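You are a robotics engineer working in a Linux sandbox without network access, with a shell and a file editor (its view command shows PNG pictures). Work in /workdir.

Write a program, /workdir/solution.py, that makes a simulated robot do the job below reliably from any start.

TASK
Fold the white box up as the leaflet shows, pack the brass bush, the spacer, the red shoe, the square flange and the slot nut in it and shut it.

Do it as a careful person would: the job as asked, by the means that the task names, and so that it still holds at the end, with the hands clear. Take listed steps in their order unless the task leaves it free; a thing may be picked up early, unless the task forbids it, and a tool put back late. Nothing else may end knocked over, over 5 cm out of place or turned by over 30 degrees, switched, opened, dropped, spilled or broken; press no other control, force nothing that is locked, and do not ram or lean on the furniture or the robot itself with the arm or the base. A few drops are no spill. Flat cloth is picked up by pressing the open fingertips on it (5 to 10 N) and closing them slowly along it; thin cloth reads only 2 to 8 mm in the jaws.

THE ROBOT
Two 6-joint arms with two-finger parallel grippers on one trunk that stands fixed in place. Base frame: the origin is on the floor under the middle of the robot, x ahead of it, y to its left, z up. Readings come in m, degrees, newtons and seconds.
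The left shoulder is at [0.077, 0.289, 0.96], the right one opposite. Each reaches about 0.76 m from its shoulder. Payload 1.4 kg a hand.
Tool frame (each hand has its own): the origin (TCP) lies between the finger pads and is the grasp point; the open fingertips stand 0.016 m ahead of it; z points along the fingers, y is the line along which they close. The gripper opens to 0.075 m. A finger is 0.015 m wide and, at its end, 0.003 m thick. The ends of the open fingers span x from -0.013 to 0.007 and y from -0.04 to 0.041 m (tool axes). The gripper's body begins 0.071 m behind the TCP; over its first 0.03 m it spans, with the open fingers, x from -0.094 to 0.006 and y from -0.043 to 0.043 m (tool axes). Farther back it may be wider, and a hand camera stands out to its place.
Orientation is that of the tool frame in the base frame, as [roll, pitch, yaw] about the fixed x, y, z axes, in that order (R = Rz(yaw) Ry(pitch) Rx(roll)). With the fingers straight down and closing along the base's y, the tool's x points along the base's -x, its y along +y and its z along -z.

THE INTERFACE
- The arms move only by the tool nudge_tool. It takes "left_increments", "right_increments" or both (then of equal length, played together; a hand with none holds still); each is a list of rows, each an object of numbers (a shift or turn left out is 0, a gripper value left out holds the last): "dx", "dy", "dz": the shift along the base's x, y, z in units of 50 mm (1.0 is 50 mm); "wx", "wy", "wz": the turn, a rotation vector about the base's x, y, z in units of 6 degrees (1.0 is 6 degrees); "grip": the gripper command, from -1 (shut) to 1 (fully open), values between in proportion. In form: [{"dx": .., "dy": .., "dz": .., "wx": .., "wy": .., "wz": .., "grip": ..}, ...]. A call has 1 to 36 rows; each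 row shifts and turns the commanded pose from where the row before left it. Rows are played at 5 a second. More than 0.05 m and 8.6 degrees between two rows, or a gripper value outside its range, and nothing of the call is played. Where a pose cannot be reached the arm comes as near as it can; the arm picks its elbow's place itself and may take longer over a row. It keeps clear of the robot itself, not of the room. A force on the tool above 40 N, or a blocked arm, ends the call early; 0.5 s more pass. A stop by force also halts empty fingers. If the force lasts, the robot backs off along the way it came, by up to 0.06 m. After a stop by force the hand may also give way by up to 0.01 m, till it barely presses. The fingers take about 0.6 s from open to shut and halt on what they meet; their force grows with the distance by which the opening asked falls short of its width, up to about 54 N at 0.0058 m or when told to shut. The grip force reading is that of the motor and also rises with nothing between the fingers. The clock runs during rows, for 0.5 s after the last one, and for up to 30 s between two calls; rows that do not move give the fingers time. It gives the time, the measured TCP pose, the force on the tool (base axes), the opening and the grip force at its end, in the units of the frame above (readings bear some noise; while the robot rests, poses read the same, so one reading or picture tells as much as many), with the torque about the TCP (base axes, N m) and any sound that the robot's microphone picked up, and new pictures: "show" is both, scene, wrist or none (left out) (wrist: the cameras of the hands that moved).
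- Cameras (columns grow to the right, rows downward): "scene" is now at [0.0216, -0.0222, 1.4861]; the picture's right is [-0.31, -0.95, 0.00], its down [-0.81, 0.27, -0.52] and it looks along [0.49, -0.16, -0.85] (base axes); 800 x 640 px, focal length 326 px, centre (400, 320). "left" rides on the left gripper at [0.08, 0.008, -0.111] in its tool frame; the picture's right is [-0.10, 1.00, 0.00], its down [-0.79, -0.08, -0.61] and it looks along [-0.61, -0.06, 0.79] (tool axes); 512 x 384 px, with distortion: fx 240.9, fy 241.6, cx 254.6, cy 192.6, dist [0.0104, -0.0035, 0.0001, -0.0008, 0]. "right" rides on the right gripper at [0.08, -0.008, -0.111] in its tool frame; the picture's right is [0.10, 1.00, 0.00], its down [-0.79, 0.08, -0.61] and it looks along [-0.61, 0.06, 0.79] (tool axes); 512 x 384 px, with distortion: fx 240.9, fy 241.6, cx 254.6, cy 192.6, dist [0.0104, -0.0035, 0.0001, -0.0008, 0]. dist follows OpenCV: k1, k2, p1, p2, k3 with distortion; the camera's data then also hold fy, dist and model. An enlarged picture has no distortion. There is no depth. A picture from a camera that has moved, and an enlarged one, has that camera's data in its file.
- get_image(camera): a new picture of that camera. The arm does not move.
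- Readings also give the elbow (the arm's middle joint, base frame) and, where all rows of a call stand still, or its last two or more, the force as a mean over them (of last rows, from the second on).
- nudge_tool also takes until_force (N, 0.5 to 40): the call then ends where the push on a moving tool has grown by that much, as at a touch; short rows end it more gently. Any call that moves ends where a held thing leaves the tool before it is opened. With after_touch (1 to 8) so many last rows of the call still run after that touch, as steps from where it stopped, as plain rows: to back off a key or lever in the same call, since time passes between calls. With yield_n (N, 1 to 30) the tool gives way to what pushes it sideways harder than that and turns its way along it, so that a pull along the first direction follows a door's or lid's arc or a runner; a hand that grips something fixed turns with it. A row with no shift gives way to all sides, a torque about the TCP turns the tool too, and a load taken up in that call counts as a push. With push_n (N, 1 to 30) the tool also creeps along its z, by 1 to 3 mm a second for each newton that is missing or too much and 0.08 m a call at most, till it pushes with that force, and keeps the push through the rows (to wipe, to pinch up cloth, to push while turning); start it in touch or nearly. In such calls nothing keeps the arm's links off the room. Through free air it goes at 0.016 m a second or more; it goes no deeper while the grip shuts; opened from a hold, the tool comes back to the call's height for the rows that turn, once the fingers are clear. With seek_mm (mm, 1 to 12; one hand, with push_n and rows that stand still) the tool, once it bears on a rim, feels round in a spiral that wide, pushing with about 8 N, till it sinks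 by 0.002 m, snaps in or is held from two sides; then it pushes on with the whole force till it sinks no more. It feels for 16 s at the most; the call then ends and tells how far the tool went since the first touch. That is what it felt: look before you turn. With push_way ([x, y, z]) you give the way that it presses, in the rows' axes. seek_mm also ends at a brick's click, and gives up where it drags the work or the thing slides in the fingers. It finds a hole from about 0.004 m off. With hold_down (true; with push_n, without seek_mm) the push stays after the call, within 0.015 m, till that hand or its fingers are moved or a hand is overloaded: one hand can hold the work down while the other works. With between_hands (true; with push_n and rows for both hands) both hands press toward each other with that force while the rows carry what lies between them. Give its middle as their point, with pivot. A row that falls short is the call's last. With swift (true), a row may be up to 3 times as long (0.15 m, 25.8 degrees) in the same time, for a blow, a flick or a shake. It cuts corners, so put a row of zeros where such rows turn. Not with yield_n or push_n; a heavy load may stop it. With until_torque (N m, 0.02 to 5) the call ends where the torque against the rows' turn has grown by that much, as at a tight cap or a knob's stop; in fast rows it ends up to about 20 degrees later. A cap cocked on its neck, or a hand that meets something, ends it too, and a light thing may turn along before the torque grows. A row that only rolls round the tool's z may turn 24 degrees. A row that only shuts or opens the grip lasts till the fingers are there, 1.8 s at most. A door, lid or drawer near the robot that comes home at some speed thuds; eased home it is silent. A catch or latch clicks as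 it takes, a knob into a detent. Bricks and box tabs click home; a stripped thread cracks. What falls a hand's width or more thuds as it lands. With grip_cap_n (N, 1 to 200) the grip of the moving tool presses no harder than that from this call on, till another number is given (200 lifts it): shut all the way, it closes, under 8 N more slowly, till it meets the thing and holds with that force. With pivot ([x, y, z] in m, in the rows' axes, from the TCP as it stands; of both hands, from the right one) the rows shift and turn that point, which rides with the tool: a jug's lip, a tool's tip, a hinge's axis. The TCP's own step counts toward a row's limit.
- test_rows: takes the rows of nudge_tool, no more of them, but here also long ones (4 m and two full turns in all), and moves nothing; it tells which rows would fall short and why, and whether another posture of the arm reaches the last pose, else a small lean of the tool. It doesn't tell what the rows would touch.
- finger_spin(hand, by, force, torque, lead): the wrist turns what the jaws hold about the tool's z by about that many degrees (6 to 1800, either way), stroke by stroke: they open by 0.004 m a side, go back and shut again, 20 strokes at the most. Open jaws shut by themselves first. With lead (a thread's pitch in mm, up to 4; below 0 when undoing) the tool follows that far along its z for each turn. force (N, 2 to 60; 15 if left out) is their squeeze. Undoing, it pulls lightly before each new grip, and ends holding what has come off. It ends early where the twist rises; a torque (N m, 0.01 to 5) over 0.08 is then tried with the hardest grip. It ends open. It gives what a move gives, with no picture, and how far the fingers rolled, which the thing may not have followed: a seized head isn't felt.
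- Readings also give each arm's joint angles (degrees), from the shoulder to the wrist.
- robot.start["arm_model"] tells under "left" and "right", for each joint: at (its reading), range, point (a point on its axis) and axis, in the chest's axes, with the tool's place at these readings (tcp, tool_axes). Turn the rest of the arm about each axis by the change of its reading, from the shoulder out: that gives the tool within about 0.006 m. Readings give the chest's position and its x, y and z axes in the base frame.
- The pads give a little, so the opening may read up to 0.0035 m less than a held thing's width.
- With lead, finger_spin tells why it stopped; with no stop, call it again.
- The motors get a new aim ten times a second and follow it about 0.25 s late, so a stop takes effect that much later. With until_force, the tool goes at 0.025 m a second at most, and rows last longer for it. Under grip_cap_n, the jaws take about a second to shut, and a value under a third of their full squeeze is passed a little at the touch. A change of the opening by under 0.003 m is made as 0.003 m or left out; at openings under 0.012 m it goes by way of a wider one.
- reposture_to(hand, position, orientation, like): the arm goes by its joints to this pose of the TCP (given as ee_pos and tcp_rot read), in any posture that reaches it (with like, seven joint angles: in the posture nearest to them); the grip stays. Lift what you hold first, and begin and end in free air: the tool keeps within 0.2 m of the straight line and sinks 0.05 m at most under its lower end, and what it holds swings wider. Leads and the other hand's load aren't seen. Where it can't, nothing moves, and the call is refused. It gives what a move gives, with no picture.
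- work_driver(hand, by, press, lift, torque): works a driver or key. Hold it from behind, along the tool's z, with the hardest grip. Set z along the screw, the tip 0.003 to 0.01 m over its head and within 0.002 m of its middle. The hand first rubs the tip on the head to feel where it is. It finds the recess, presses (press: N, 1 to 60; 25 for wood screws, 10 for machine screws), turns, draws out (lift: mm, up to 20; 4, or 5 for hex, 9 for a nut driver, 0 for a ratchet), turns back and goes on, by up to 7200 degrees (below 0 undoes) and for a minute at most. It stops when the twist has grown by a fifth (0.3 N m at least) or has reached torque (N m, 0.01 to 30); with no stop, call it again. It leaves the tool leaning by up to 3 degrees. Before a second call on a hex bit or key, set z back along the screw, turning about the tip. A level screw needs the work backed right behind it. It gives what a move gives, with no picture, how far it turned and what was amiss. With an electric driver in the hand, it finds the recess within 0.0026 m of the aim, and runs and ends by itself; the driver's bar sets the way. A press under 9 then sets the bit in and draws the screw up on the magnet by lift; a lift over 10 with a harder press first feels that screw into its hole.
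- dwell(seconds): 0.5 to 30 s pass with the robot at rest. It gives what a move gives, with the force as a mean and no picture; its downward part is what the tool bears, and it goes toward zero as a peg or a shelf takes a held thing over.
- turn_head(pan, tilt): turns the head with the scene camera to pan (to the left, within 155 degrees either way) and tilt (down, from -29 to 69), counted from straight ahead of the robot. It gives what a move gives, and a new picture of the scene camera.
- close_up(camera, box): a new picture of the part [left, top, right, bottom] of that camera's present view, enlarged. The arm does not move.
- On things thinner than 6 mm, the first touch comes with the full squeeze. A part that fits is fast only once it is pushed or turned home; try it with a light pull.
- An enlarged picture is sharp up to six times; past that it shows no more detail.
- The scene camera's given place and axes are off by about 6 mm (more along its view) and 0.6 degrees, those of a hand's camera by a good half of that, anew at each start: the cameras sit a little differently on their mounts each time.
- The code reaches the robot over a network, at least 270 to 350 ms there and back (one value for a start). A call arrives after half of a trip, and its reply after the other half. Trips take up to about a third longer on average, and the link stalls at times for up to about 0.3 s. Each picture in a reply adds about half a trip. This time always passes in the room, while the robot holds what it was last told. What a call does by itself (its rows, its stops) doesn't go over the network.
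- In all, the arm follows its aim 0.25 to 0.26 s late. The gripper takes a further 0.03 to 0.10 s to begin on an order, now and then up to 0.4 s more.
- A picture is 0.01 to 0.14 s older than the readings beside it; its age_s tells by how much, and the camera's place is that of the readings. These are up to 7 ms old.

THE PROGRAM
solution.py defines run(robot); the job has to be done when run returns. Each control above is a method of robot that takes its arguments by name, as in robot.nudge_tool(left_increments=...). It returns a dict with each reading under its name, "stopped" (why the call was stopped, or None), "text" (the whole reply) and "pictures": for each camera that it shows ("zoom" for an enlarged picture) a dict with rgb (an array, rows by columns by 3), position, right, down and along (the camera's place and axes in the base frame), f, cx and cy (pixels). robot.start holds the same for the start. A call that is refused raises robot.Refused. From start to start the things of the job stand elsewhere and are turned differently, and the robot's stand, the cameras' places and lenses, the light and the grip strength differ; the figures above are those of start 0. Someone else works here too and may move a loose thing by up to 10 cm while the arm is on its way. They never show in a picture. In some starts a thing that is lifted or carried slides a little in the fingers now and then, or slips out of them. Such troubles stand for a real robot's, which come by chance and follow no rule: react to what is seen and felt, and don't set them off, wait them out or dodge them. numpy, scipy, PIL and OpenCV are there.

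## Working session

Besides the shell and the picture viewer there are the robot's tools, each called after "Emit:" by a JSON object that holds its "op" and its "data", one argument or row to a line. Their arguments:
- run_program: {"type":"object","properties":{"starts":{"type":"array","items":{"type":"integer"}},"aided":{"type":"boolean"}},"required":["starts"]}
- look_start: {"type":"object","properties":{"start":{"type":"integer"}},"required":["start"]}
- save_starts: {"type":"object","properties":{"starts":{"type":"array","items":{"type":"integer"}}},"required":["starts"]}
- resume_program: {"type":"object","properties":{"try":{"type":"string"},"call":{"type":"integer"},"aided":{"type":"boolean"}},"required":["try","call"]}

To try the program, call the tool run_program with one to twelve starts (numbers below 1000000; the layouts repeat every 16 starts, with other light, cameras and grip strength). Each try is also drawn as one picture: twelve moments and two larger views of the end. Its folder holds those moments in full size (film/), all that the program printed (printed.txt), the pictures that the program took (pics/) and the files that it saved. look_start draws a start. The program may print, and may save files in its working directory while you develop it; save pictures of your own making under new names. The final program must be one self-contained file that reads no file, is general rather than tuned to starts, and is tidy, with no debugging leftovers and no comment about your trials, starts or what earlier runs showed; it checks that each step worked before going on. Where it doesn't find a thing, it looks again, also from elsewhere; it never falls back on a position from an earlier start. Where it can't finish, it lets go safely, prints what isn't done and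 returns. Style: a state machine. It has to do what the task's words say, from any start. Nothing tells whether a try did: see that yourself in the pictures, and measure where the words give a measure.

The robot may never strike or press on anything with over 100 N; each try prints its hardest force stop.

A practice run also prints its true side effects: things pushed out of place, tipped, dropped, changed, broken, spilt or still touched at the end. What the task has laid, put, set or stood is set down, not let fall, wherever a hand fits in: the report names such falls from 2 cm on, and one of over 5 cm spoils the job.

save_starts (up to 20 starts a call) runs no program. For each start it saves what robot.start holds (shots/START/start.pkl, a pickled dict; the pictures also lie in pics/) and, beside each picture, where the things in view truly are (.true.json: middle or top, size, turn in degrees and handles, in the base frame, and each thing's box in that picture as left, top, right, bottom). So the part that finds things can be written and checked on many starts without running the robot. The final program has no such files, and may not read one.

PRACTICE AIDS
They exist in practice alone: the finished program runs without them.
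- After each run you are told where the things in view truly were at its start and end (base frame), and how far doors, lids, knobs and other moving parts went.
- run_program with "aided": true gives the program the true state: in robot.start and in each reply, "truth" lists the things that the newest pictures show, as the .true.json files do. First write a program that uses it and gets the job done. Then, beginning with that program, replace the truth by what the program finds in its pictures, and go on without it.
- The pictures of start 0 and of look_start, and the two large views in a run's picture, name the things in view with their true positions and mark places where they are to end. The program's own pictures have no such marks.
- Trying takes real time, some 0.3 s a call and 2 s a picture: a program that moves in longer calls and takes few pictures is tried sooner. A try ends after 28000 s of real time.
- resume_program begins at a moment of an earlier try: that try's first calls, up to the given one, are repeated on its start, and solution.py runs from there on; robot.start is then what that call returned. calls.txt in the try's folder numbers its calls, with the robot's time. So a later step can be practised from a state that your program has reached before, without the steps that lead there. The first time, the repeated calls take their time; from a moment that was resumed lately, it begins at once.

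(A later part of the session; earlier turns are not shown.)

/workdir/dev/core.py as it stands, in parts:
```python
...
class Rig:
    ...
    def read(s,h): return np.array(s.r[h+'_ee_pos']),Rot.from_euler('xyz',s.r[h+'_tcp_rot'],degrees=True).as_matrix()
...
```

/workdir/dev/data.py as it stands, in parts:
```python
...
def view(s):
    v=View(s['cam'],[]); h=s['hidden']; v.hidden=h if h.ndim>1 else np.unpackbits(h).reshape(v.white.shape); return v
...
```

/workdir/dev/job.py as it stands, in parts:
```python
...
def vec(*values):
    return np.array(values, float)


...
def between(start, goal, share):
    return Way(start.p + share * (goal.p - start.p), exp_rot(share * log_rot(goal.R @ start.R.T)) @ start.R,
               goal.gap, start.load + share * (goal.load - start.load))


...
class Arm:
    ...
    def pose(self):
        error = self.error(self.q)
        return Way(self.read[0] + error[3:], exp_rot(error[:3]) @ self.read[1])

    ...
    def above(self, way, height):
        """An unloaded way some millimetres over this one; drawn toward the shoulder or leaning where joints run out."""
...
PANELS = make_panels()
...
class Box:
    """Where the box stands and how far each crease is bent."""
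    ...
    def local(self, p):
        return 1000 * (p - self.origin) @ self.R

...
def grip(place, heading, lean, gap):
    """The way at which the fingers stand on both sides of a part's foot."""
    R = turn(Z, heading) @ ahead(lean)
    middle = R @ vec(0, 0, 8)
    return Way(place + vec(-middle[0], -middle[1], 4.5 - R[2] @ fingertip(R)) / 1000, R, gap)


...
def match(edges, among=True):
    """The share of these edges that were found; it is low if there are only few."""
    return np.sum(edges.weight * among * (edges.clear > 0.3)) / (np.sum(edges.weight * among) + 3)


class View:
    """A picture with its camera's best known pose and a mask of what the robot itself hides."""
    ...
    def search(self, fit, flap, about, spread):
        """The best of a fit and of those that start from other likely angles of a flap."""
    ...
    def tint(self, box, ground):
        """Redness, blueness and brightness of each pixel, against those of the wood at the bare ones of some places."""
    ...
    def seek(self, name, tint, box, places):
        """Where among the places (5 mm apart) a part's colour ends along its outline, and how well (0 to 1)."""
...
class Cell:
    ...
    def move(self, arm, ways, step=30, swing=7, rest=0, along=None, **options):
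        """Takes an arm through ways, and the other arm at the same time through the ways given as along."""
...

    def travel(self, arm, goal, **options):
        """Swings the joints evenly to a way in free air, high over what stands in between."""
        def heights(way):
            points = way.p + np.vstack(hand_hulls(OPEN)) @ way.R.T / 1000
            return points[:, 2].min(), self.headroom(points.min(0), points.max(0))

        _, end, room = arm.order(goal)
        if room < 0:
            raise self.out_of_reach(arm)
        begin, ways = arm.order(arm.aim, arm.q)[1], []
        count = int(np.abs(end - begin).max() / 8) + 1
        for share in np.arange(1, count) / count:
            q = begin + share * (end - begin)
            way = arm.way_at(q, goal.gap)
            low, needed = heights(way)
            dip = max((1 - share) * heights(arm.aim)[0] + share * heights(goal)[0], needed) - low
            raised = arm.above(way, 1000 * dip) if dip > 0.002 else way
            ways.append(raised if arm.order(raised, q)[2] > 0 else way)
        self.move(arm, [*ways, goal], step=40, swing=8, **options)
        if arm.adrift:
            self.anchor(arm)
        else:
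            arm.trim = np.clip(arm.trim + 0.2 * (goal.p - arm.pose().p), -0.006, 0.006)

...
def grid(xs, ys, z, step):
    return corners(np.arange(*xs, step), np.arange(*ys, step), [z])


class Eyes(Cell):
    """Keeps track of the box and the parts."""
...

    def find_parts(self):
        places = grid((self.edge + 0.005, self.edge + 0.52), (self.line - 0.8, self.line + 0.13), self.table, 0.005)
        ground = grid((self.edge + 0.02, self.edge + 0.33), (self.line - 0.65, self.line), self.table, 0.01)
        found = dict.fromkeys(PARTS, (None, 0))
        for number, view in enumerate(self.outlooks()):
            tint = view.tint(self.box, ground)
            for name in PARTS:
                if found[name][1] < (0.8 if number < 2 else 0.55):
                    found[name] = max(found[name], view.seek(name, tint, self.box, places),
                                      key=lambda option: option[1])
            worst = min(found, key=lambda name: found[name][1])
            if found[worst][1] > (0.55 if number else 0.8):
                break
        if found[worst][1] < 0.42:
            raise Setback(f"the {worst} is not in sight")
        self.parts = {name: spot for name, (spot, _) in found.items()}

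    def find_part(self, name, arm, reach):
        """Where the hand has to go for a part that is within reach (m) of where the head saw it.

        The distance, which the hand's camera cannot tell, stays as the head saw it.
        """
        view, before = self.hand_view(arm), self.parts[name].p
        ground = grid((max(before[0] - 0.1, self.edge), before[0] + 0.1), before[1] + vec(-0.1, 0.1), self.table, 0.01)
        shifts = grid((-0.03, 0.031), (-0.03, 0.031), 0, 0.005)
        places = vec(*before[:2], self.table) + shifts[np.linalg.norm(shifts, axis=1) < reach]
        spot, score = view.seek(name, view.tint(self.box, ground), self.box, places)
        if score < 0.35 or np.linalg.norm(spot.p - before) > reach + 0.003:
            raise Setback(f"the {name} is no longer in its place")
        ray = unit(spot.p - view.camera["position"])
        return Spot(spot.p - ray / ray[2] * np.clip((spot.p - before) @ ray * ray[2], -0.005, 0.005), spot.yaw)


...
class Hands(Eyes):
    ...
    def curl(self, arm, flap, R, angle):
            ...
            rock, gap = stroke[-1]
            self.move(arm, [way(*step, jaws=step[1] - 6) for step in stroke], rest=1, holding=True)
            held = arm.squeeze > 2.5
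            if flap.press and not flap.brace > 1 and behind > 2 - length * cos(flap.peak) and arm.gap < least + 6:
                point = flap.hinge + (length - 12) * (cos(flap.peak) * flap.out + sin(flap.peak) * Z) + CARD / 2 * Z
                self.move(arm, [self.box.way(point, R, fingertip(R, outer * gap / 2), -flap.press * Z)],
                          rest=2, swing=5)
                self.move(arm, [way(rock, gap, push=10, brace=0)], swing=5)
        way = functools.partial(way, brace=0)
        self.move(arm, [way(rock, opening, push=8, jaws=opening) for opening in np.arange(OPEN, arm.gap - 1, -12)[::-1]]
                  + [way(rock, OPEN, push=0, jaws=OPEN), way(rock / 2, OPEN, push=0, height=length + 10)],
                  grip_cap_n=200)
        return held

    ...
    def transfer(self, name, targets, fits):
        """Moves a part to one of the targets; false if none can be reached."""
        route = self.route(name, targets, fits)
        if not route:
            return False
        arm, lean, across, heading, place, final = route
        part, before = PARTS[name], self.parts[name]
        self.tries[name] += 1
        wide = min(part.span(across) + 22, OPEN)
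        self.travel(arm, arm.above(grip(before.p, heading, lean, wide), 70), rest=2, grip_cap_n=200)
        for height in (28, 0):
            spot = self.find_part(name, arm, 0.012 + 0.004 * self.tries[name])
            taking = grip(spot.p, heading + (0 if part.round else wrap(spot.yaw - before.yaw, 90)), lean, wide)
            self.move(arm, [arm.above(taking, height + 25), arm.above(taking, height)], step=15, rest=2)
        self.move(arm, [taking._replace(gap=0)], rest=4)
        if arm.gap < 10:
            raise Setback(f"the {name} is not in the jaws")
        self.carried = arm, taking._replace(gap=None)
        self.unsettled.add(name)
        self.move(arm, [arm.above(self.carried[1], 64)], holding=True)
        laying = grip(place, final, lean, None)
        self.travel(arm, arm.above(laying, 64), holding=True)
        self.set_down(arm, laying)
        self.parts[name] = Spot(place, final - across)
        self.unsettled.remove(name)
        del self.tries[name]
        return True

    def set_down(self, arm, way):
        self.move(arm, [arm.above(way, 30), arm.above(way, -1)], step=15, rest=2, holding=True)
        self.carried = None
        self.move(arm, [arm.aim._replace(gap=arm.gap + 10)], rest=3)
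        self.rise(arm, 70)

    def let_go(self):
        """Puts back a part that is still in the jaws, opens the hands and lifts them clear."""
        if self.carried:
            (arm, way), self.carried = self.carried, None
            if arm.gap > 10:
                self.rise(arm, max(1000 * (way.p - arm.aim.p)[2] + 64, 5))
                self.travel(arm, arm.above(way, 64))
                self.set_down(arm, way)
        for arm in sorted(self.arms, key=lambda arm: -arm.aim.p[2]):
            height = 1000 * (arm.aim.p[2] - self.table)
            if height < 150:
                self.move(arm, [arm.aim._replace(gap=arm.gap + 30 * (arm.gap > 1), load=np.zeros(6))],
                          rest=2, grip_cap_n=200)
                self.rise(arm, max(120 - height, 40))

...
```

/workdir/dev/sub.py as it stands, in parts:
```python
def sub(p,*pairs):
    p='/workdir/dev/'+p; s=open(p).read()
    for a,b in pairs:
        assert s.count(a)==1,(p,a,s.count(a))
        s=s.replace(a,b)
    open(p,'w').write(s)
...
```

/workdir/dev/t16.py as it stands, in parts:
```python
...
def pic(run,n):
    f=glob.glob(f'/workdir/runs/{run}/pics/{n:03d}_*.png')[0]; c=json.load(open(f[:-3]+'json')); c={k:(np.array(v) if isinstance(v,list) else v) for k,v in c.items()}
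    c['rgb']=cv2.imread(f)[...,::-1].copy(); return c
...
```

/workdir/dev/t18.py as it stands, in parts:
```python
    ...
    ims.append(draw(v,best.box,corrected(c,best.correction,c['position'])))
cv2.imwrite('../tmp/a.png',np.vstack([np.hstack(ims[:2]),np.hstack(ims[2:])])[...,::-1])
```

View /workdir/tmp/l.png

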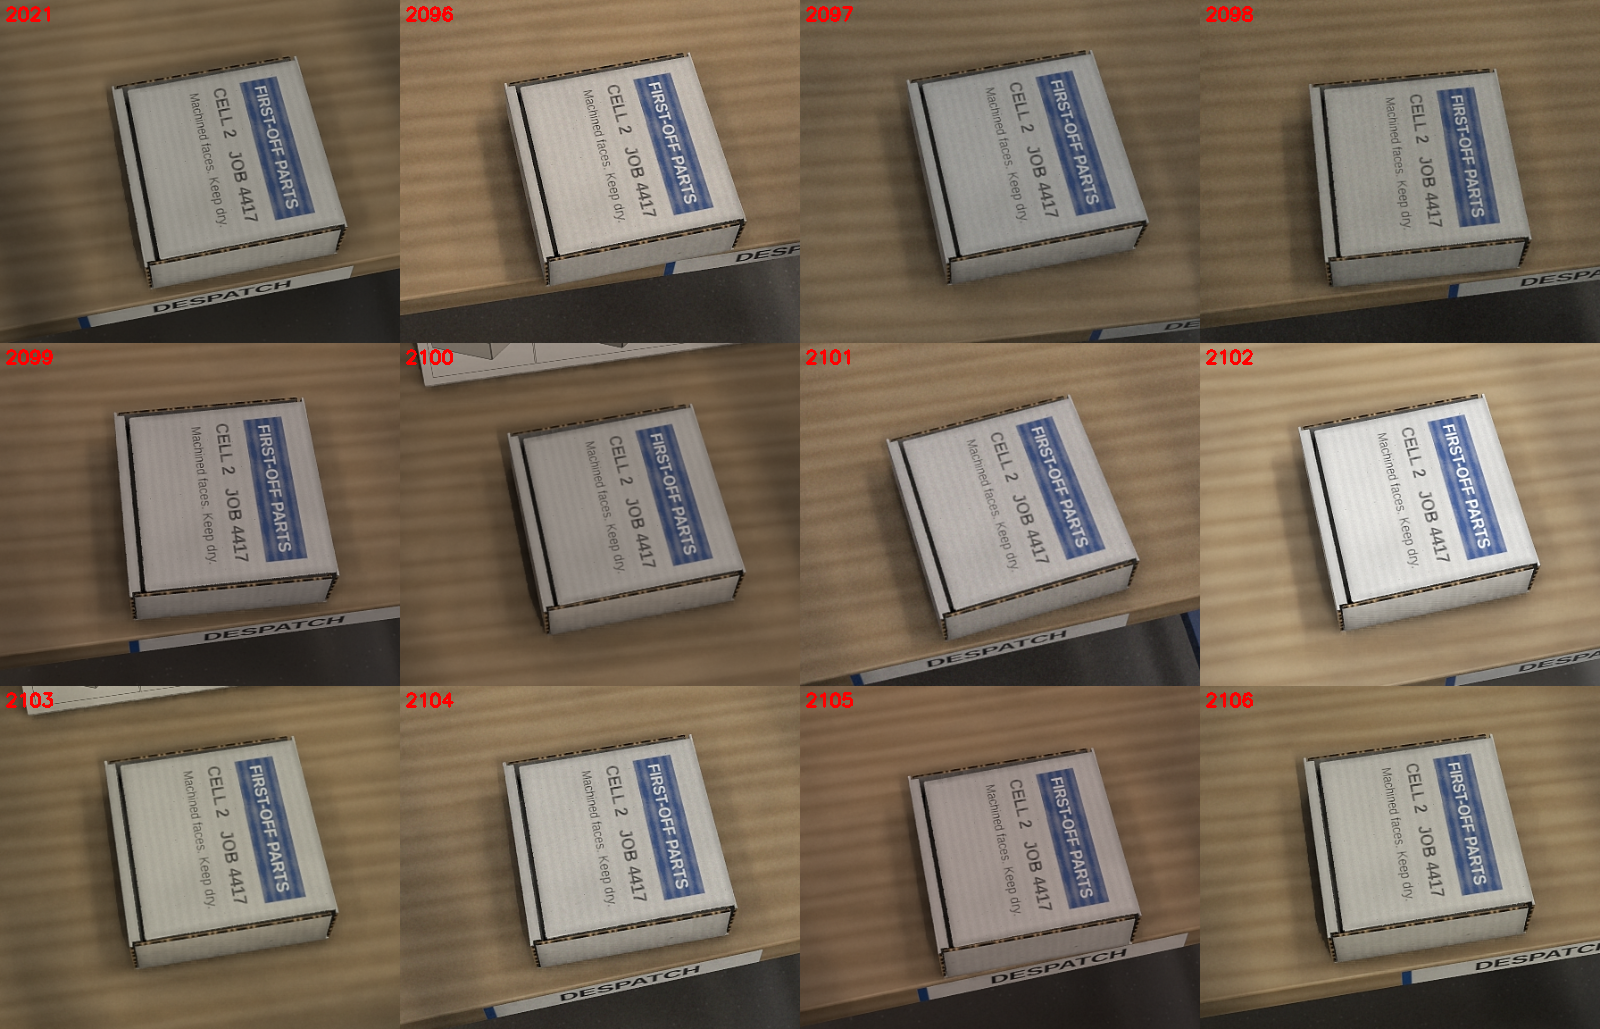

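```bash
cd /workdir; python3 - <<'E'
import cv2,numpy as np,glob
d='runs/135_start2099/pics/'
ims=[]
for n in (600,604,606,616,620,635,653,657,659,668,671,680):
    f=glob.glob(d+f'{n}_*.png')[0]; im=cv2.imread(f)
    if 'zoom' in f: h,w=im.shape[:2]; im=im[h//5:h*4//5,w//8:w*6//8]
    im=cv2.resize(im,(512,384)); cv2.putText(im,f.split('/')[-1],(5,20),0,.7,(0,0,255),2); ims.append(im)
cv2.imwrite('tmp/a.png',np.vstack([np.hstack(ims[i:i+4]) for i in (0,4,8)]))
E
```

```text
(no output)
```

View /workdir/tmp/a.png

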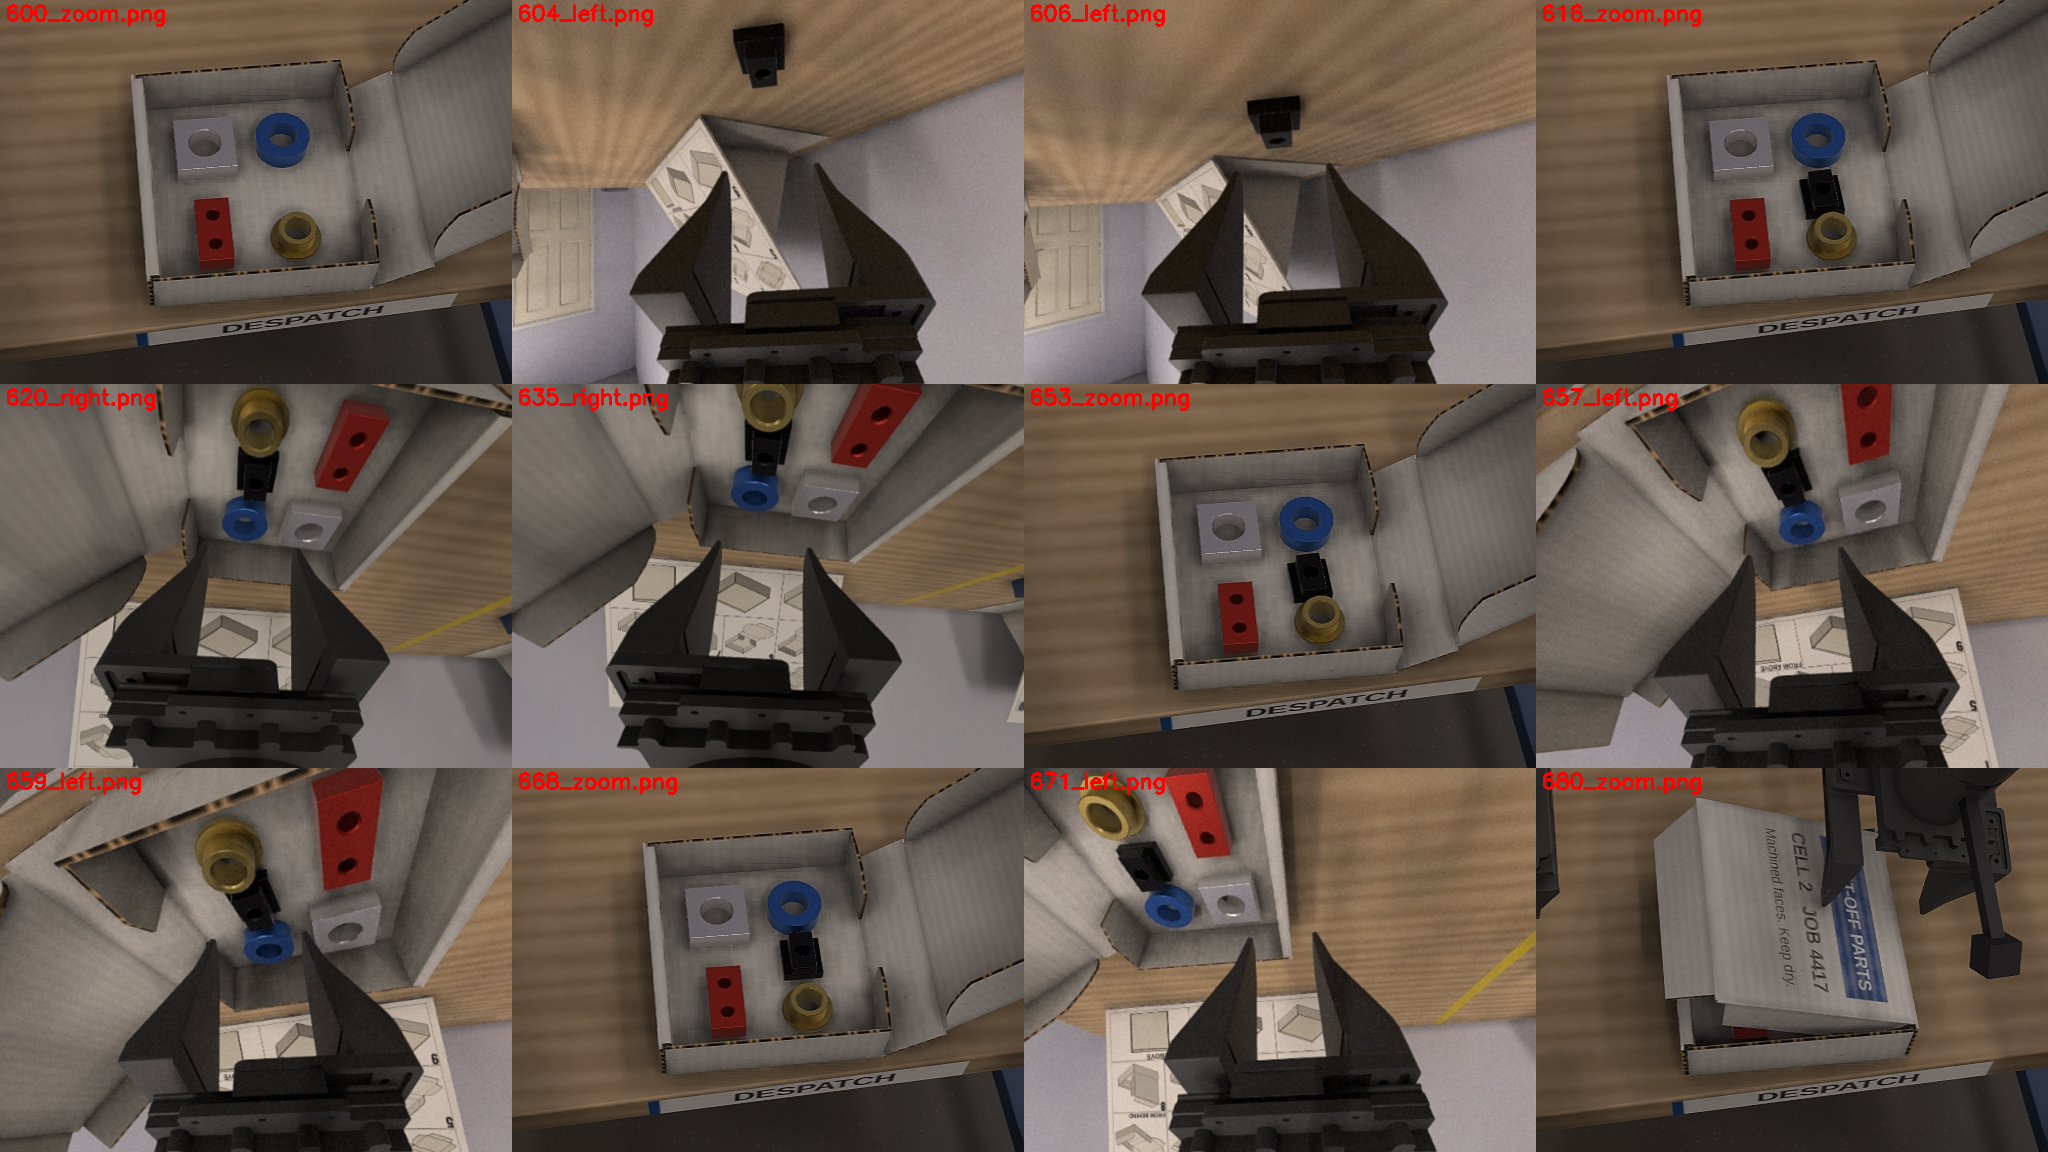

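```bash
cd /workdir; python3 - <<'E'
import cv2,numpy as np,glob,re,os
ims=[]
for f in sorted(glob.glob('runs/13[1345]_*/printed.txt')):
    t=open(f).read()
    if 'slipped' not in t: continue
    d=os.path.dirname(f); L=[l.split() for l in open(d+'/calls.txt')]
    L=[l for l in L if l[0].isdigit()]
    rep=[i for i,l in enumerate(L) if l[3]=='reposture_to']
    print(d,[l.split(':')[0] for l in t.splitlines() if 'slipped' in l])
    for i in rep:
        seg=L[max(i-14,0):i+1]
        names=''.join({'nudge_tool':'n','get_image':'I','close_up':'Z','reposture_to':'R'}.get(l[3],'?') for l in seg)
        if re.search('InInn+R$',names): print('   ',L[i][0],names,[round(float(b[1])-float(a[1]),1) for a,b in zip(seg,seg[1:])][names.rindex('I'):])
E
```

```text
runs/131_start2000 ['make_room']
    51 ZZZnInInnnnnnnR [2.1, 2.1, 1.6, 1.3, 1.6, 1.3, 5.2, 1.0]
runs/131_start2001 ['pack']
    677 ZZZnInInnnnnnnR [2.1, 2.0, 1.4, 1.2, 1.4, 1.2, 4.6, 1.0]
runs/131_start2005 ['pack']
    500 ZZZnInInnnnnnnR [2.1, 2.0, 1.2, 1.3, 1.4, 1.5, 4.5, 1.0]
runs/131_start2006 ['pack']
    638 nZZnInInnnnnnnR [2.1, 2.1, 1.4, 1.3, 1.5, 1.2, 3.6, 1.0]
runs/131_start2009 ['pack']
    625 ZZZnInInnnnnnnR [2.1, 2.1, 1.2, 1.3, 1.5, 1.5, 4.6, 1.2]
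runs/134_start2019 ['pack']
    522 ZZZnInInnnnnnnR [2.1, 2.0, 1.4, 1.3, 1.4, 1.2, 4.5, 1.0]
runs/134_start2033 ['pack']
    582 ZZZnInInnnnnnnR [2.1, 2.0, 1.5, 1.2, 1.4, 1.3, 4.5, 1.0]
runs/134_start2043 ['pack']
    650 nZZnInInnnnnnnR [2.2, 2.0, 1.5, 1.3, 1.4, 1.3, 4.5, 1.1]
runs/135_start2098 ['make_room']
    82 ZZnInInnnnnnnnR [2.2, 2.1, 1.6, 3.0, 1.4, 1.5, 1.3, 4.9, 1.2]
runs/135_start2099 ['pack']
    557 ZZnInInnnnnnnnR [2.1, 2.0, 1.5, 3.4, 1.2, 1.4, 1.3, 6.6, 1.0]
runs/135_start2106 ['make_room']
    67 ZZnInInnnnnnnnR [2.2, 2.0, 1.5, 1.3, 1.2, 1.4, 1.3, 5.4, 1.0]
```

```bash
cd /workdir; python3 - <<'E'
import glob,os,re
rows=[]
for f in sorted(glob.glob('runs/13[1345]_*/printed.txt')):
    d=os.path.dirname(f); s=int(d.split('start')[1]); t=open(f).read()
    n=len(glob.glob(d+'/pics/*_right.png'))
    rows.append((s%16,s,n,[l.split(':')[0]+':'+('STOP r'+re.search(r'row (\d+)',l)[1] if 'stopped' in l else l.split(':')[1][-18:]) for l in t.splitlines() if re.match('place_blank|fold_s|fold_lid',l)][:6]))
for r in sorted(rows): print(*r)
E
```

```text
0 2000 49 []
0 2016 53 []
0 2032 51 []
0 2096 47 ['fold_lid_flaps:STOP r11']
1 2001 64 ['fold_sides:has left its place', 'fold_lid_flaps:has left its place']
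1 2017 56 []
1 2033 53 []
1 2097 52 []
2 2002 9 ['fold_sides:nnot reach the box', 'fold_sides:nnot reach the box', 'fold_sides:nnot reach the box', 'fold_sides:nnot reach the box', 'fold_sides:nnot reach the box', 'fold_sides:nnot reach the box']
2 2018 53 ['fold_sides:has left its place']
2 2034 53 ['fold_lid_flaps:STOP r4']
2 2098 46 []
3 2003 50 []
3 2019 43 []
3 2099 48 []
4 2004 45 []
4 2020 48 []
4 2100 45 []
5 2005 45 ['fold_lid_flaps:STOP r8']
5 2021 37 []
5 2021 44 []
5 2101 46 []
6 2006 49 []
6 2022 51 ['fold_lid_flaps:does not stay bent']
6 2102 45 []
7 2007 51 ['place_blank:STOP r14', 'fold_sides:has left its place']
7 2023 49 []
7 2103 78 ['place_blank:STOP r8', 'fold_sides:does not stay bent', 'fold_sides:has left its place', 'fold_sides:has left its place', 'fold_lid_flaps:has left its place', 'fold_lid_flaps:does not stay bent']
8 2008 53 ['fold_lid_flaps:STOP r4']
8 2024 46 []
8 2104 53 []
9 2009 49 ['fold_lid_flaps:STOP r2']
9 2025 47 []
9 2105 46 []
10 2010 47 []
10 2026 46 []
10 2106 46 ['fold_sides:t reach far enough']
11 2011 52 []
11 2027 53 ['fold_sides:has left its place']
11 2043 58 ['place_blank:STOP r13', 'fold_lid_flaps:has left its place']
12 2012 46 []
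12 2028 48 []
13 2013 45 []
13 2029 46 []
14 2014 46 []
14 2030 52 ['fold_lid_flaps:STOP r9']
15 2015 47 []
15 2031 45 []
```

```bash
cd /workdir/dev; rm -rf src_v5; cp -r src src_v5; python3 - <<'E'
exec(open('/workdir/dev/sub.py').read())
sub('src/d_eyes.py',
('''    def find_parts(self):
        places = grid((self.edge + 0.005, self.edge + 0.52), (self.line - 0.8, self.line + 0.13), self.table, 0.005)
        ground = grid((self.edge + 0.02, self.edge + 0.33), (self.line - 0.65, self.line), self.table, 0.01)
''','''    def ground(self, near=None):
        """Places that show the wood's colour: those near a point beside the box, else this job's part of the table."""
        if near is None or np.abs(self.box.local(near)).max() < 90:
            return grid((self.edge + 0.02, self.edge + 0.33), (self.line - 0.65, self.line), self.table, 0.01)
        return grid((max(near[0] - 0.1, self.edge), near[0] + 0.1), near[1] + vec(-0.1, 0.1), self.table, 0.01)

    def find_parts(self):
        places = grid((self.edge + 0.005, self.edge + 0.52), (self.line - 0.8, self.line + 0.13), self.table, 0.005)
'''),
('''            tint = view.tint(self.box, ground)
''','''            tint = view.tint(self.box, self.ground())
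'''),
('''        ground = grid((max(before[0] - 0.1, self.edge), before[0] + 0.1), before[1] + vec(-0.1, 0.1), self.table, 0.01)
''',''),
('view.seek(name, view.tint(self.box, ground), self.box, places)','view.seek(name, view.tint(self.box, self.ground(before)), self.box, places)'))
sub('src/d_cell.py',
('''    def travel(self, arm, goal, **options):
        """Swings the joints evenly to a way in free air, high over what stands in between."""
''','''    def travel(self, arm, goal, onward=(), **options):
        """Swings the joints evenly to a way in free air, high over what stands in between, and goes straight onward."""
'''),
('self.move(arm, [*ways, goal], step=40','self.move(arm, [*ways, goal, *onward], step=40'),
('0.2 * (goal.p - arm.pose().p)','0.2 * (arm.aim.p - arm.pose().p)'))
sub('src/e_job.py',
('''        laying = grip(place, final, lean, None)
        self.travel(arm, arm.above(laying, 64), holding=True)
        self.set_down(arm, laying)
''','''        self.set_down(arm, grip(place, final, lean, None))
'''),
('''    def set_down(self, arm, way):
        self.move(arm, [arm.above(way, 30), arm.above(way, -1)], step=15, rest=2, holding=True)
''','''    def set_down(self, arm, way):
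        """Carries a part just over the walls to a way, where it is lowered at once and let go."""
        self.travel(arm, arm.above(way, 64), [arm.above(way, height) for height in (62, 46, 30)], holding=True)
        self.move(arm, [arm.above(way, -1)], step=15, rest=2, holding=True)
'''),
('''                self.travel(arm, arm.above(way, 64))
''',''),
('''        way = functools.partial(way, brace=0)
''','''        if not held:
            arm.vigour = min(arm.vigour + 0.08, 1)
        way = functools.partial(way, brace=0)
'''))
E
python3 build.py; diff sol_v5.py job.py; awk 'length>120' job.py
cat > t22.py <<'E'
from t16 import *
box=Box(.4,-.093,-2,.74,{**dict.fromkeys(PANELS,90.),'floor':0,'back':42,'lid':6,'tuck':55})
e=Eyes.__new__(Eyes); e.box=box; e.edge=.30; e.line=.32; e.table=.74
P={'slot nut':(.392,-.122),'spacer':(.44,-.125),'brass bush':(.354,-.121),'red shoe':(.365,-.06),'square flange':(.441,-.063)}
for n in (620,628,635,642,649,657,659):
    v=View(pic('135_start2099',n),[]); v.hidden[165:]=1; o=[]
    for name,p in P.items():
        before=vec(*p,.743); t=v.tint(box,e.ground(before)); s,sc=v.seek(name,t,box,grid(before[0]+vec(-.03,.03),before[1]+vec(-.03,.03),.74,.005))
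        o.append(f"{name.split()[-1]} {sc:.2f} {((s.p-before)[:2]*1000).round()}")
    print(n,*o)
E
python3 t22.py
```

```text
850,851c850,851
<     def travel(self, arm, goal, **options):
<         """Swings the joints evenly to a way in free air, high over what stands in between."""
---
>     def travel(self, arm, goal, onward=(), **options):
>         """Swings the joints evenly to a way in free air, high over what stands in between, and goes straight onward."""
868c868
<         self.move(arm, [*ways, goal], step=40, swing=8, **options)
---
>         self.move(arm, [*ways, goal, *onward], step=40, swing=8, **options)
872c872
<             arm.trim = np.clip(arm.trim + 0.2 * (goal.p - arm.pose().p), -0.006, 0.006)
---
>             arm.trim = np.clip(arm.trim + 0.2 * (arm.aim.p - arm.pose().p), -0.006, 0.006)
1022a1023,1028
>     def ground(self, near=None):
>         """Places that show the wood's colour: those near a point beside the box, else this job's part of the table."""
>         if near is None or np.abs(self.box.local(near)).max() < 90:
>             return grid((self.edge + 0.02, self.edge + 0.33), (self.line - 0.65, self.line), self.table, 0.01)
>         return grid((max(near[0] - 0.1, self.edge), near[0] + 0.1), near[1] + vec(-0.1, 0.1), self.table, 0.01)
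> 
1025d1030
<         ground = grid((self.edge + 0.02, self.edge + 0.33), (self.line - 0.65, self.line), self.table, 0.01)
1028c1033
<             tint = view.tint(self.box, ground)
---
>             tint = view.tint(self.box, self.ground())
1046d1050
<         ground = grid((max(before[0] - 0.1, self.edge), before[0] + 0.1), before[1] + vec(-0.1, 0.1), self.table, 0.01)
1049c1053
<         spot, score = view.seek(name, view.tint(self.box, ground), self.box, places)
---
>         spot, score = view.seek(name, view.tint(self.box, self.ground(before)), self.box, places)
1224a1229,1230
>         if not held:
>             arm.vigour = min(arm.vigour + 0.08, 1)
1450,1452c1456
<         laying = grip(place, final, lean, None)
<         self.travel(arm, arm.above(laying, 64), holding=True)
<         self.set_down(arm, laying)
---
>         self.set_down(arm, grip(place, final, lean, None))
1459c1463,1465
<         self.move(arm, [arm.above(way, 30), arm.above(way, -1)], step=15, rest=2, holding=True)
---
>         """Carries a part just over the walls to a way, where it is lowered at once and let go."""
>         self.travel(arm, arm.above(way, 64), [arm.above(way, height) for height in (62, 46, 30)], holding=True)
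>         self.move(arm, [arm.above(way, -1)], step=15, rest=2, holding=True)
1470d1475
<                 self.travel(arm, arm.above(way, 64))
620 nut 0.77 [ 5. -2.] spacer 1.00 [ 9. -4.] bush 0.72 [ 6. -4.] shoe 0.66 [ 4. -4.] flange 0.59 [ 9. -4.]
628 nut 0.74 [ 6. -0.] spacer 0.94 [12. -4.] bush 0.68 [ 7. -3.] shoe 0.78 [ 6. -2.] flange 0.49 [11. -2.]
635 nut 0.72 [ 9. -1.] spacer 0.84 [15. -6.] bush 0.60 [ 9. -4.] shoe 0.57 [ 8. -1.] flange 0.41 [15. -2.]
642 nut 0.68 [11. -1.] spacer 0.72 [19. -6.] bush 0.64 [10. -3.] shoe 0.63 [11. -0.] flange 0.34 [20. -1.]
649 nut 0.65 [14. -1.] spacer 0.61 [23. -5.] bush 0.56 [11. -2.] shoe 0.63 [14.  1.] flange 0.29 [21.  0.]
657 nut 0.83 [  2. -14.] spacer 0.99 [  6. -17.] bush 0.94 [  4. -16.] shoe 0.69 [  2. -13.] flange 0.77 [  3. -16.]
659 nut 0.78 [  5. -15.] spacer 0.14 [-30.  -6.] bush 0.92 [  4. -16.] shoe 0.98 [  2. -12.] flange 0.39 [  3. -15.]
```

```bash
cd /workdir/dev; cp job.py ../solution.py; cp job.py sol_v6.py; python3 -m pyflakes job.py 2>&1 | head
```

```text
python3.13: No module named pyflakes
```

Emit:
{"op": "run_program", "data": {
  "starts": [2107,2108,2109,2110,2111,2112,2113,2114,2115,2119,2121,2122]
}}

```text
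start 2107: the program ran to its end; ended at 1629 s after 628 calls; force stops 0; side effects: none; picture: runs/136_start2107/film.png
truly, at the start (base frame, m): white box middle [0.484, -0.326, 0.741], turned -164.0 degrees; brass bush middle [0.444, 0.153, 0.75], turned -116.0 degrees; white box inside top [0.485, -0.328, 0.743], turned -164.0 degrees; spacer middle [0.564, 0.021, 0.748], turned -126.0 degrees; red shoe middle [0.337, -0.132, 0.749], turned -180.0 degrees; square flange middle [0.395, -0.055, 0.748], turned -72.0 degrees; slot nut middle [0.524, -0.045, 0.75], turned -177.0 degrees; white box right front ear middle [0.348, -0.253, 0.741], turned to -0.0 degrees (shut 90.0, open 0.0); white box right side middle [0.377, -0.356, 0.741], turned to 0.0 degrees (shut 90.0, open 0.0); white box front wall middle [0.455, -0.224, 0.741], turned to -0.0 degrees (shut 90.0, open 0.0); white box wall top middle [0.447, -0.197, 0.741], turned to -0.0 degrees (shut 90.0, open 0.0); white box inner wall middle [0.44, -0.17, 0.741], turned to 0.0 degrees (shut 90.0, open 0.0); black collet nut middle [0.389, 0.259, 0.752], turned 0.0 degrees; white box right back ear middle [0.406, -0.458, 0.741], turned to 0.0 degrees (shut 90.0, open 0.0); spring collet middle [0.509, 0.204, 0.762], turned 0.0 degrees; white box back wall middle [0.513, -0.428, 0.741], turned to -0.0 degrees (shut 90.0, open 0.0)
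truly, at the end (base frame, m): white box middle [0.403, -0.115, 0.741], turned -178.0 degrees; brass bush middle [0.361, -0.148, 0.753], turned -82.0 degrees; white box inside top [0.403, -0.117, 0.743], turned -178.0 degrees; spacer middle [0.451, -0.148, 0.751], turned -101.0 degrees; red shoe middle [0.374, -0.085, 0.752], turned -178.0 degrees; square flange middle [0.439, -0.082, 0.751], turned -1.0 degrees; slot nut middle [0.407, -0.152, 0.753], turned -179.0 degrees; black collet nut middle [0.389, 0.429, 0.752], turned 0.0 degrees; black collet nut middle [0.389, 0.344, 0.752], turned 0.0 degrees; yellow marker ring middle [0.389, 0.649, 0.747], turned 0.0 degrees; black collet nut middle [0.389, 0.259, 0.752], turned 0.0 degrees; red marker ring middle [0.389, 0.739, 0.747], turned 0.0 degrees; spring collet middle [0.509, 0.314, 0.762], turned 0.0 degrees; white box right back ear middle [0.347, -0.195, 0.766], turned to 89.4 degrees (shut 90.0, open 0.0); white box back wall middle [0.406, -0.198, 0.766], turned to 87.5 degrees (shut 90.0, open 0.0); spring collet middle [0.509, 0.259, 0.762], turned 0.0 degrees
truly, parts that move: white box right front ear turns from 90 (shut) to 0 (open) degrees: -0 at the start, -78.8 to 152.9 on the way, 89.6 at the end; white box right side turns from 90 (shut) to 0 (open) degrees: 0 at the start, 0 to 161.5 on the way, 89.8 at the end; white box front wall turns from 90 (shut) to 0 (open) degrees: -0 at the start, -0.1 to 90.5 on the way, 89.4 at the end; white box wall top turns from 90 (shut) to 0 (open) degrees: -0 at the start, -0 to 133.7 on the way, 89.7 at the end; white box inner wall turns from 90 (shut) to 0 (open) degrees: 0 at the start, -0.1 to 109.5 on the way, 90.2 at the end; white box right back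 ear turns from 90 (shut) to 0 (open) degrees: 0 at the start, -78.9 to 161.7 on the way, 89.4 at the end; white box back wall turns from 90 (shut) to 0 (open) degrees: -0 at the start, -1 to 90.5 on the way, 87.5 at the end; white box right lid wing turns from 90 (shut) to 0 (open) degrees: 0 at the start, 0 to 172 on the way, 96.4 at the end
make_room: the slot nut is no longer in its place

start 2108: the program ran to its end; ended at 1528 s after 575 calls; force stops 0; side effects: none; picture: runs/136_start2108/film.png
truly, at the start (base frame, m): white box middle [0.477, -0.137, 0.741], turned 165.0 degrees; brass bush middle [0.665, 0.299, 0.75], turned 50.0 degrees; white box inside top [0.476, -0.139, 0.743], turned 165.0 degrees; spacer middle [0.622, 0.19, 0.748], turned -124.0 degrees; red shoe middle [0.548, 0.212, 0.749], turned 56.0 degrees; square flange middle [0.462, 0.211, 0.748], turned -67.0 degrees; slot nut middle [0.403, 0.3, 0.75], turned 87.0 degrees; white box right side middle [0.369, -0.108, 0.741], turned to -0.0 degrees (shut 90.0, open 0.0); white box right front ear middle [0.397, -0.004, 0.741], turned to -0.0 degrees (shut 90.0, open 0.0); white box right back ear middle [0.342, -0.21, 0.741], turned to 0.0 degrees (shut 90.0, open 0.0); white box inner wall middle [0.519, 0.019, 0.741], turned to -0.0 degrees (shut 90.0, open 0.0); black collet nut middle [0.439, 0.459, 0.752], turned 0.0 degrees; white box wall top middle [0.512, -0.007, 0.741], turned to -0.0 degrees (shut 90.0, open 0.0); white box front wall middle [0.504, -0.034, 0.741], turned to -0.0 degrees (shut 90.0, open 0.0); spring collet middle [0.559, 0.404, 0.762], turned 0.0 degrees; white box back wall middle [0.449, -0.24, 0.741], turned to -0.0 degrees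 (shut 90.0, open 0.0)
truly, at the end (base frame, m): white box middle [0.434, -0.107, 0.741], turned -179.0 degrees; brass bush middle [0.665, 0.299, 0.75], turned 50.0 degrees; white box inside top [0.434, -0.109, 0.743], turned -179.0 degrees; spacer middle [0.622, 0.19, 0.748], turned -124.0 degrees; red shoe middle [0.548, 0.212, 0.749], turned 56.0 degrees; square flange middle [0.462, 0.211, 0.748], turned -67.0 degrees; slot nut middle [0.403, 0.3, 0.75], turned 87.0 degrees; white box lid flap middle [0.439, -0.342, 0.888], turned to 60.1 degrees (shut 90.0, open 0.0); white box right lid wing middle [0.358, -0.279, 0.837], turned to 96.7 degrees (shut 90.0, open 0.0); black collet nut middle [0.439, 0.459, 0.752], turned 0.0 degrees; black collet nut middle [0.439, 0.544, 0.752], turned 0.0 degrees; black collet nut middle [0.439, 0.629, 0.752], turned 0.0 degrees; white box lid middle [0.438, -0.286, 0.82], turned to -0.1 degrees (shut 90.0, open 0.0); spring collet middle [0.559, 0.514, 0.762], turned 0.0 degrees; spring collet middle [0.559, 0.459, 0.762], turned 0.0 degrees; white box left lid wing middle [0.518, -0.275, 0.837], turned to 94.6 degrees (shut 90.0, open 0.0)
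truly, parts that move: white box right side turns from 90 (shut) to 0 (open) degrees: -0 at the start, -0 to 161.1 on the way, 89.2 at the end; white box right front ear turns from 90 (shut) to 0 (open) degrees: -0 at the start, -78.4 to 154.1 on the way, 89.6 at the end; white box right back ear turns from 90 (shut) to 0 (open) degrees: 0 at the start, -78.4 to 160.2 on the way, 86.5 at the end; white box inner wall turns from 90 (shut) to 0 (open) degrees: -0 at the start, -0 to 113.5 on the way, 90 at the end; white box wall top turns from 90 (shut) to 0 (open) degrees: -0 at the start, -0 to 144.5 on the way, 89.2 at the end; white box front wall turns from 90 (shut) to 0 (open) degrees: -0 at the start, -0.1 to 90.5 on the way, 89.4 at the end; white box back wall turns from 90 (shut) to 0 (open) degrees: -0 at the start, -0.6 to 90.5 on the way, 39 at the end; white box lid flap turns from 90 (shut) to 0 (open) degrees: 0 at the start, 0 to 121.1 on the way, 60.1 at the end
fold_sides: the box has left its place
inspect: the box is not seen as it should be
inspect: the box is not seen as it should be
inspect: the box is not seen as it should be
inspect: the box is not seen as it should be
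inspect: the box is not seen as it should be
inspect: the box is not seen as it should be
inspect: the box is not seen as it should be
inspect: the box is not seen as it should be
inspect: the box is not seen as it should be
inspect: the box is not seen as it should be
inspect: the box is not seen as it should be
inspect: the box is not seen as it should be
inspect: the box is not seen as it should be
inspect: the box is not seen as it should be
inspect: the box is not seen as it should be
inspect: the box is not seen as it should be
inspect: the box is not seen as it should be
inspect: the box is not seen as it should be
inspect: the box is not seen as it should be
inspect: the box is not seen as it should be
inspect: the box is not seen as it should be
inspect: the box is not seen as it should be
inspect: the box is not seen as it should be
inspect: the box is not seen as it should be
Not done: packing the brass bush, packing the spacer, packing the red shoe, packing the square flange, packing the slot nut, shutting the box

start 2109: the program ran to its end; ended at 1606 s after 601 calls; force stops 0; side effects: none; picture: runs/136_start2109/film.png
truly, at the start (base frame, m): white box middle [0.463, -0.19, 0.741], turned 165.0 degrees; brass bush middle [0.328, 0.061, 0.75], turned -40.0 degrees; white box inside top [0.462, -0.192, 0.743], turned 165.0 degrees; spacer middle [0.64, 0.074, 0.748], turned -23.0 degrees; red shoe middle [0.474, 0.103, 0.749], turned 55.0 degrees; square flange middle [0.465, 0.174, 0.748], turned -103.0 degrees; slot nut middle [0.408, 0.031, 0.75], turned -2.0 degrees; white box right side middle [0.355, -0.162, 0.741], turned to 0.0 degrees (shut 90.0, open 0.0); white box right front ear middle [0.382, -0.058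, 0.741], turned to -0.0 degrees (shut 90.0, open 0.0); white box right back ear middle [0.329, -0.265, 0.741], turned to 0.0 degrees (shut 90.0, open 0.0); black collet nut middle [0.339, 0.444, 0.752], turned 0.0 degrees; black collet nut middle [0.339, 0.529, 0.752], turned 0.0 degrees; black collet nut middle [0.339, 0.359, 0.752], turned 0.0 degrees; white box front wall middle [0.489, -0.087, 0.741], turned to -0.0 degrees (shut 90.0, open 0.0); white box back wall middle [0.436, -0.293, 0.741], turned to -0.0 degrees (shut 90.0, open 0.0); white box wall top middle [0.496, -0.06, 0.741], turned to -0.0 degrees (shut 90.0, open 0.0)
truly, at the end (base frame, m): white box middle [0.43, -0.102, 0.741], turned -178.0 degrees; brass bush middle [0.386, -0.132, 0.753], turned -25.0 degrees; white box inside top [0.43, -0.103, 0.743], turned -178.0 degrees; spacer middle [0.475, -0.131, 0.751], turned -12.0 degrees; red shoe middle [0.393, -0.075, 0.752], turned -88.0 degrees; square flange middle [0.468, -0.071, 0.751], turned 1.0 degrees; slot nut middle [0.431, -0.134, 0.753], turned 2.0 degrees; black collet nut middle [0.339, 0.529, 0.752], turned 0.0 degrees; black collet nut middle [0.339, 0.444, 0.752], turned 0.0 degrees; black collet nut middle [0.339, 0.359, 0.752], turned 0.0 degrees; spring collet middle [0.459, 0.414, 0.762], turned 0.0 degrees; spring collet middle [0.459, 0.359, 0.762], turned 0.0 degrees; collet stand middle [0.459, 0.359, 0.748], turned -90.0 degrees; yellow marker ring middle [0.339, 0.749, 0.747], turned 0.0 degrees; spring collet middle [0.459, 0.304, 0.762], turned 0.0 degrees; countersink middle [0.559, 0.414, 0.788], turned 0.0 degrees
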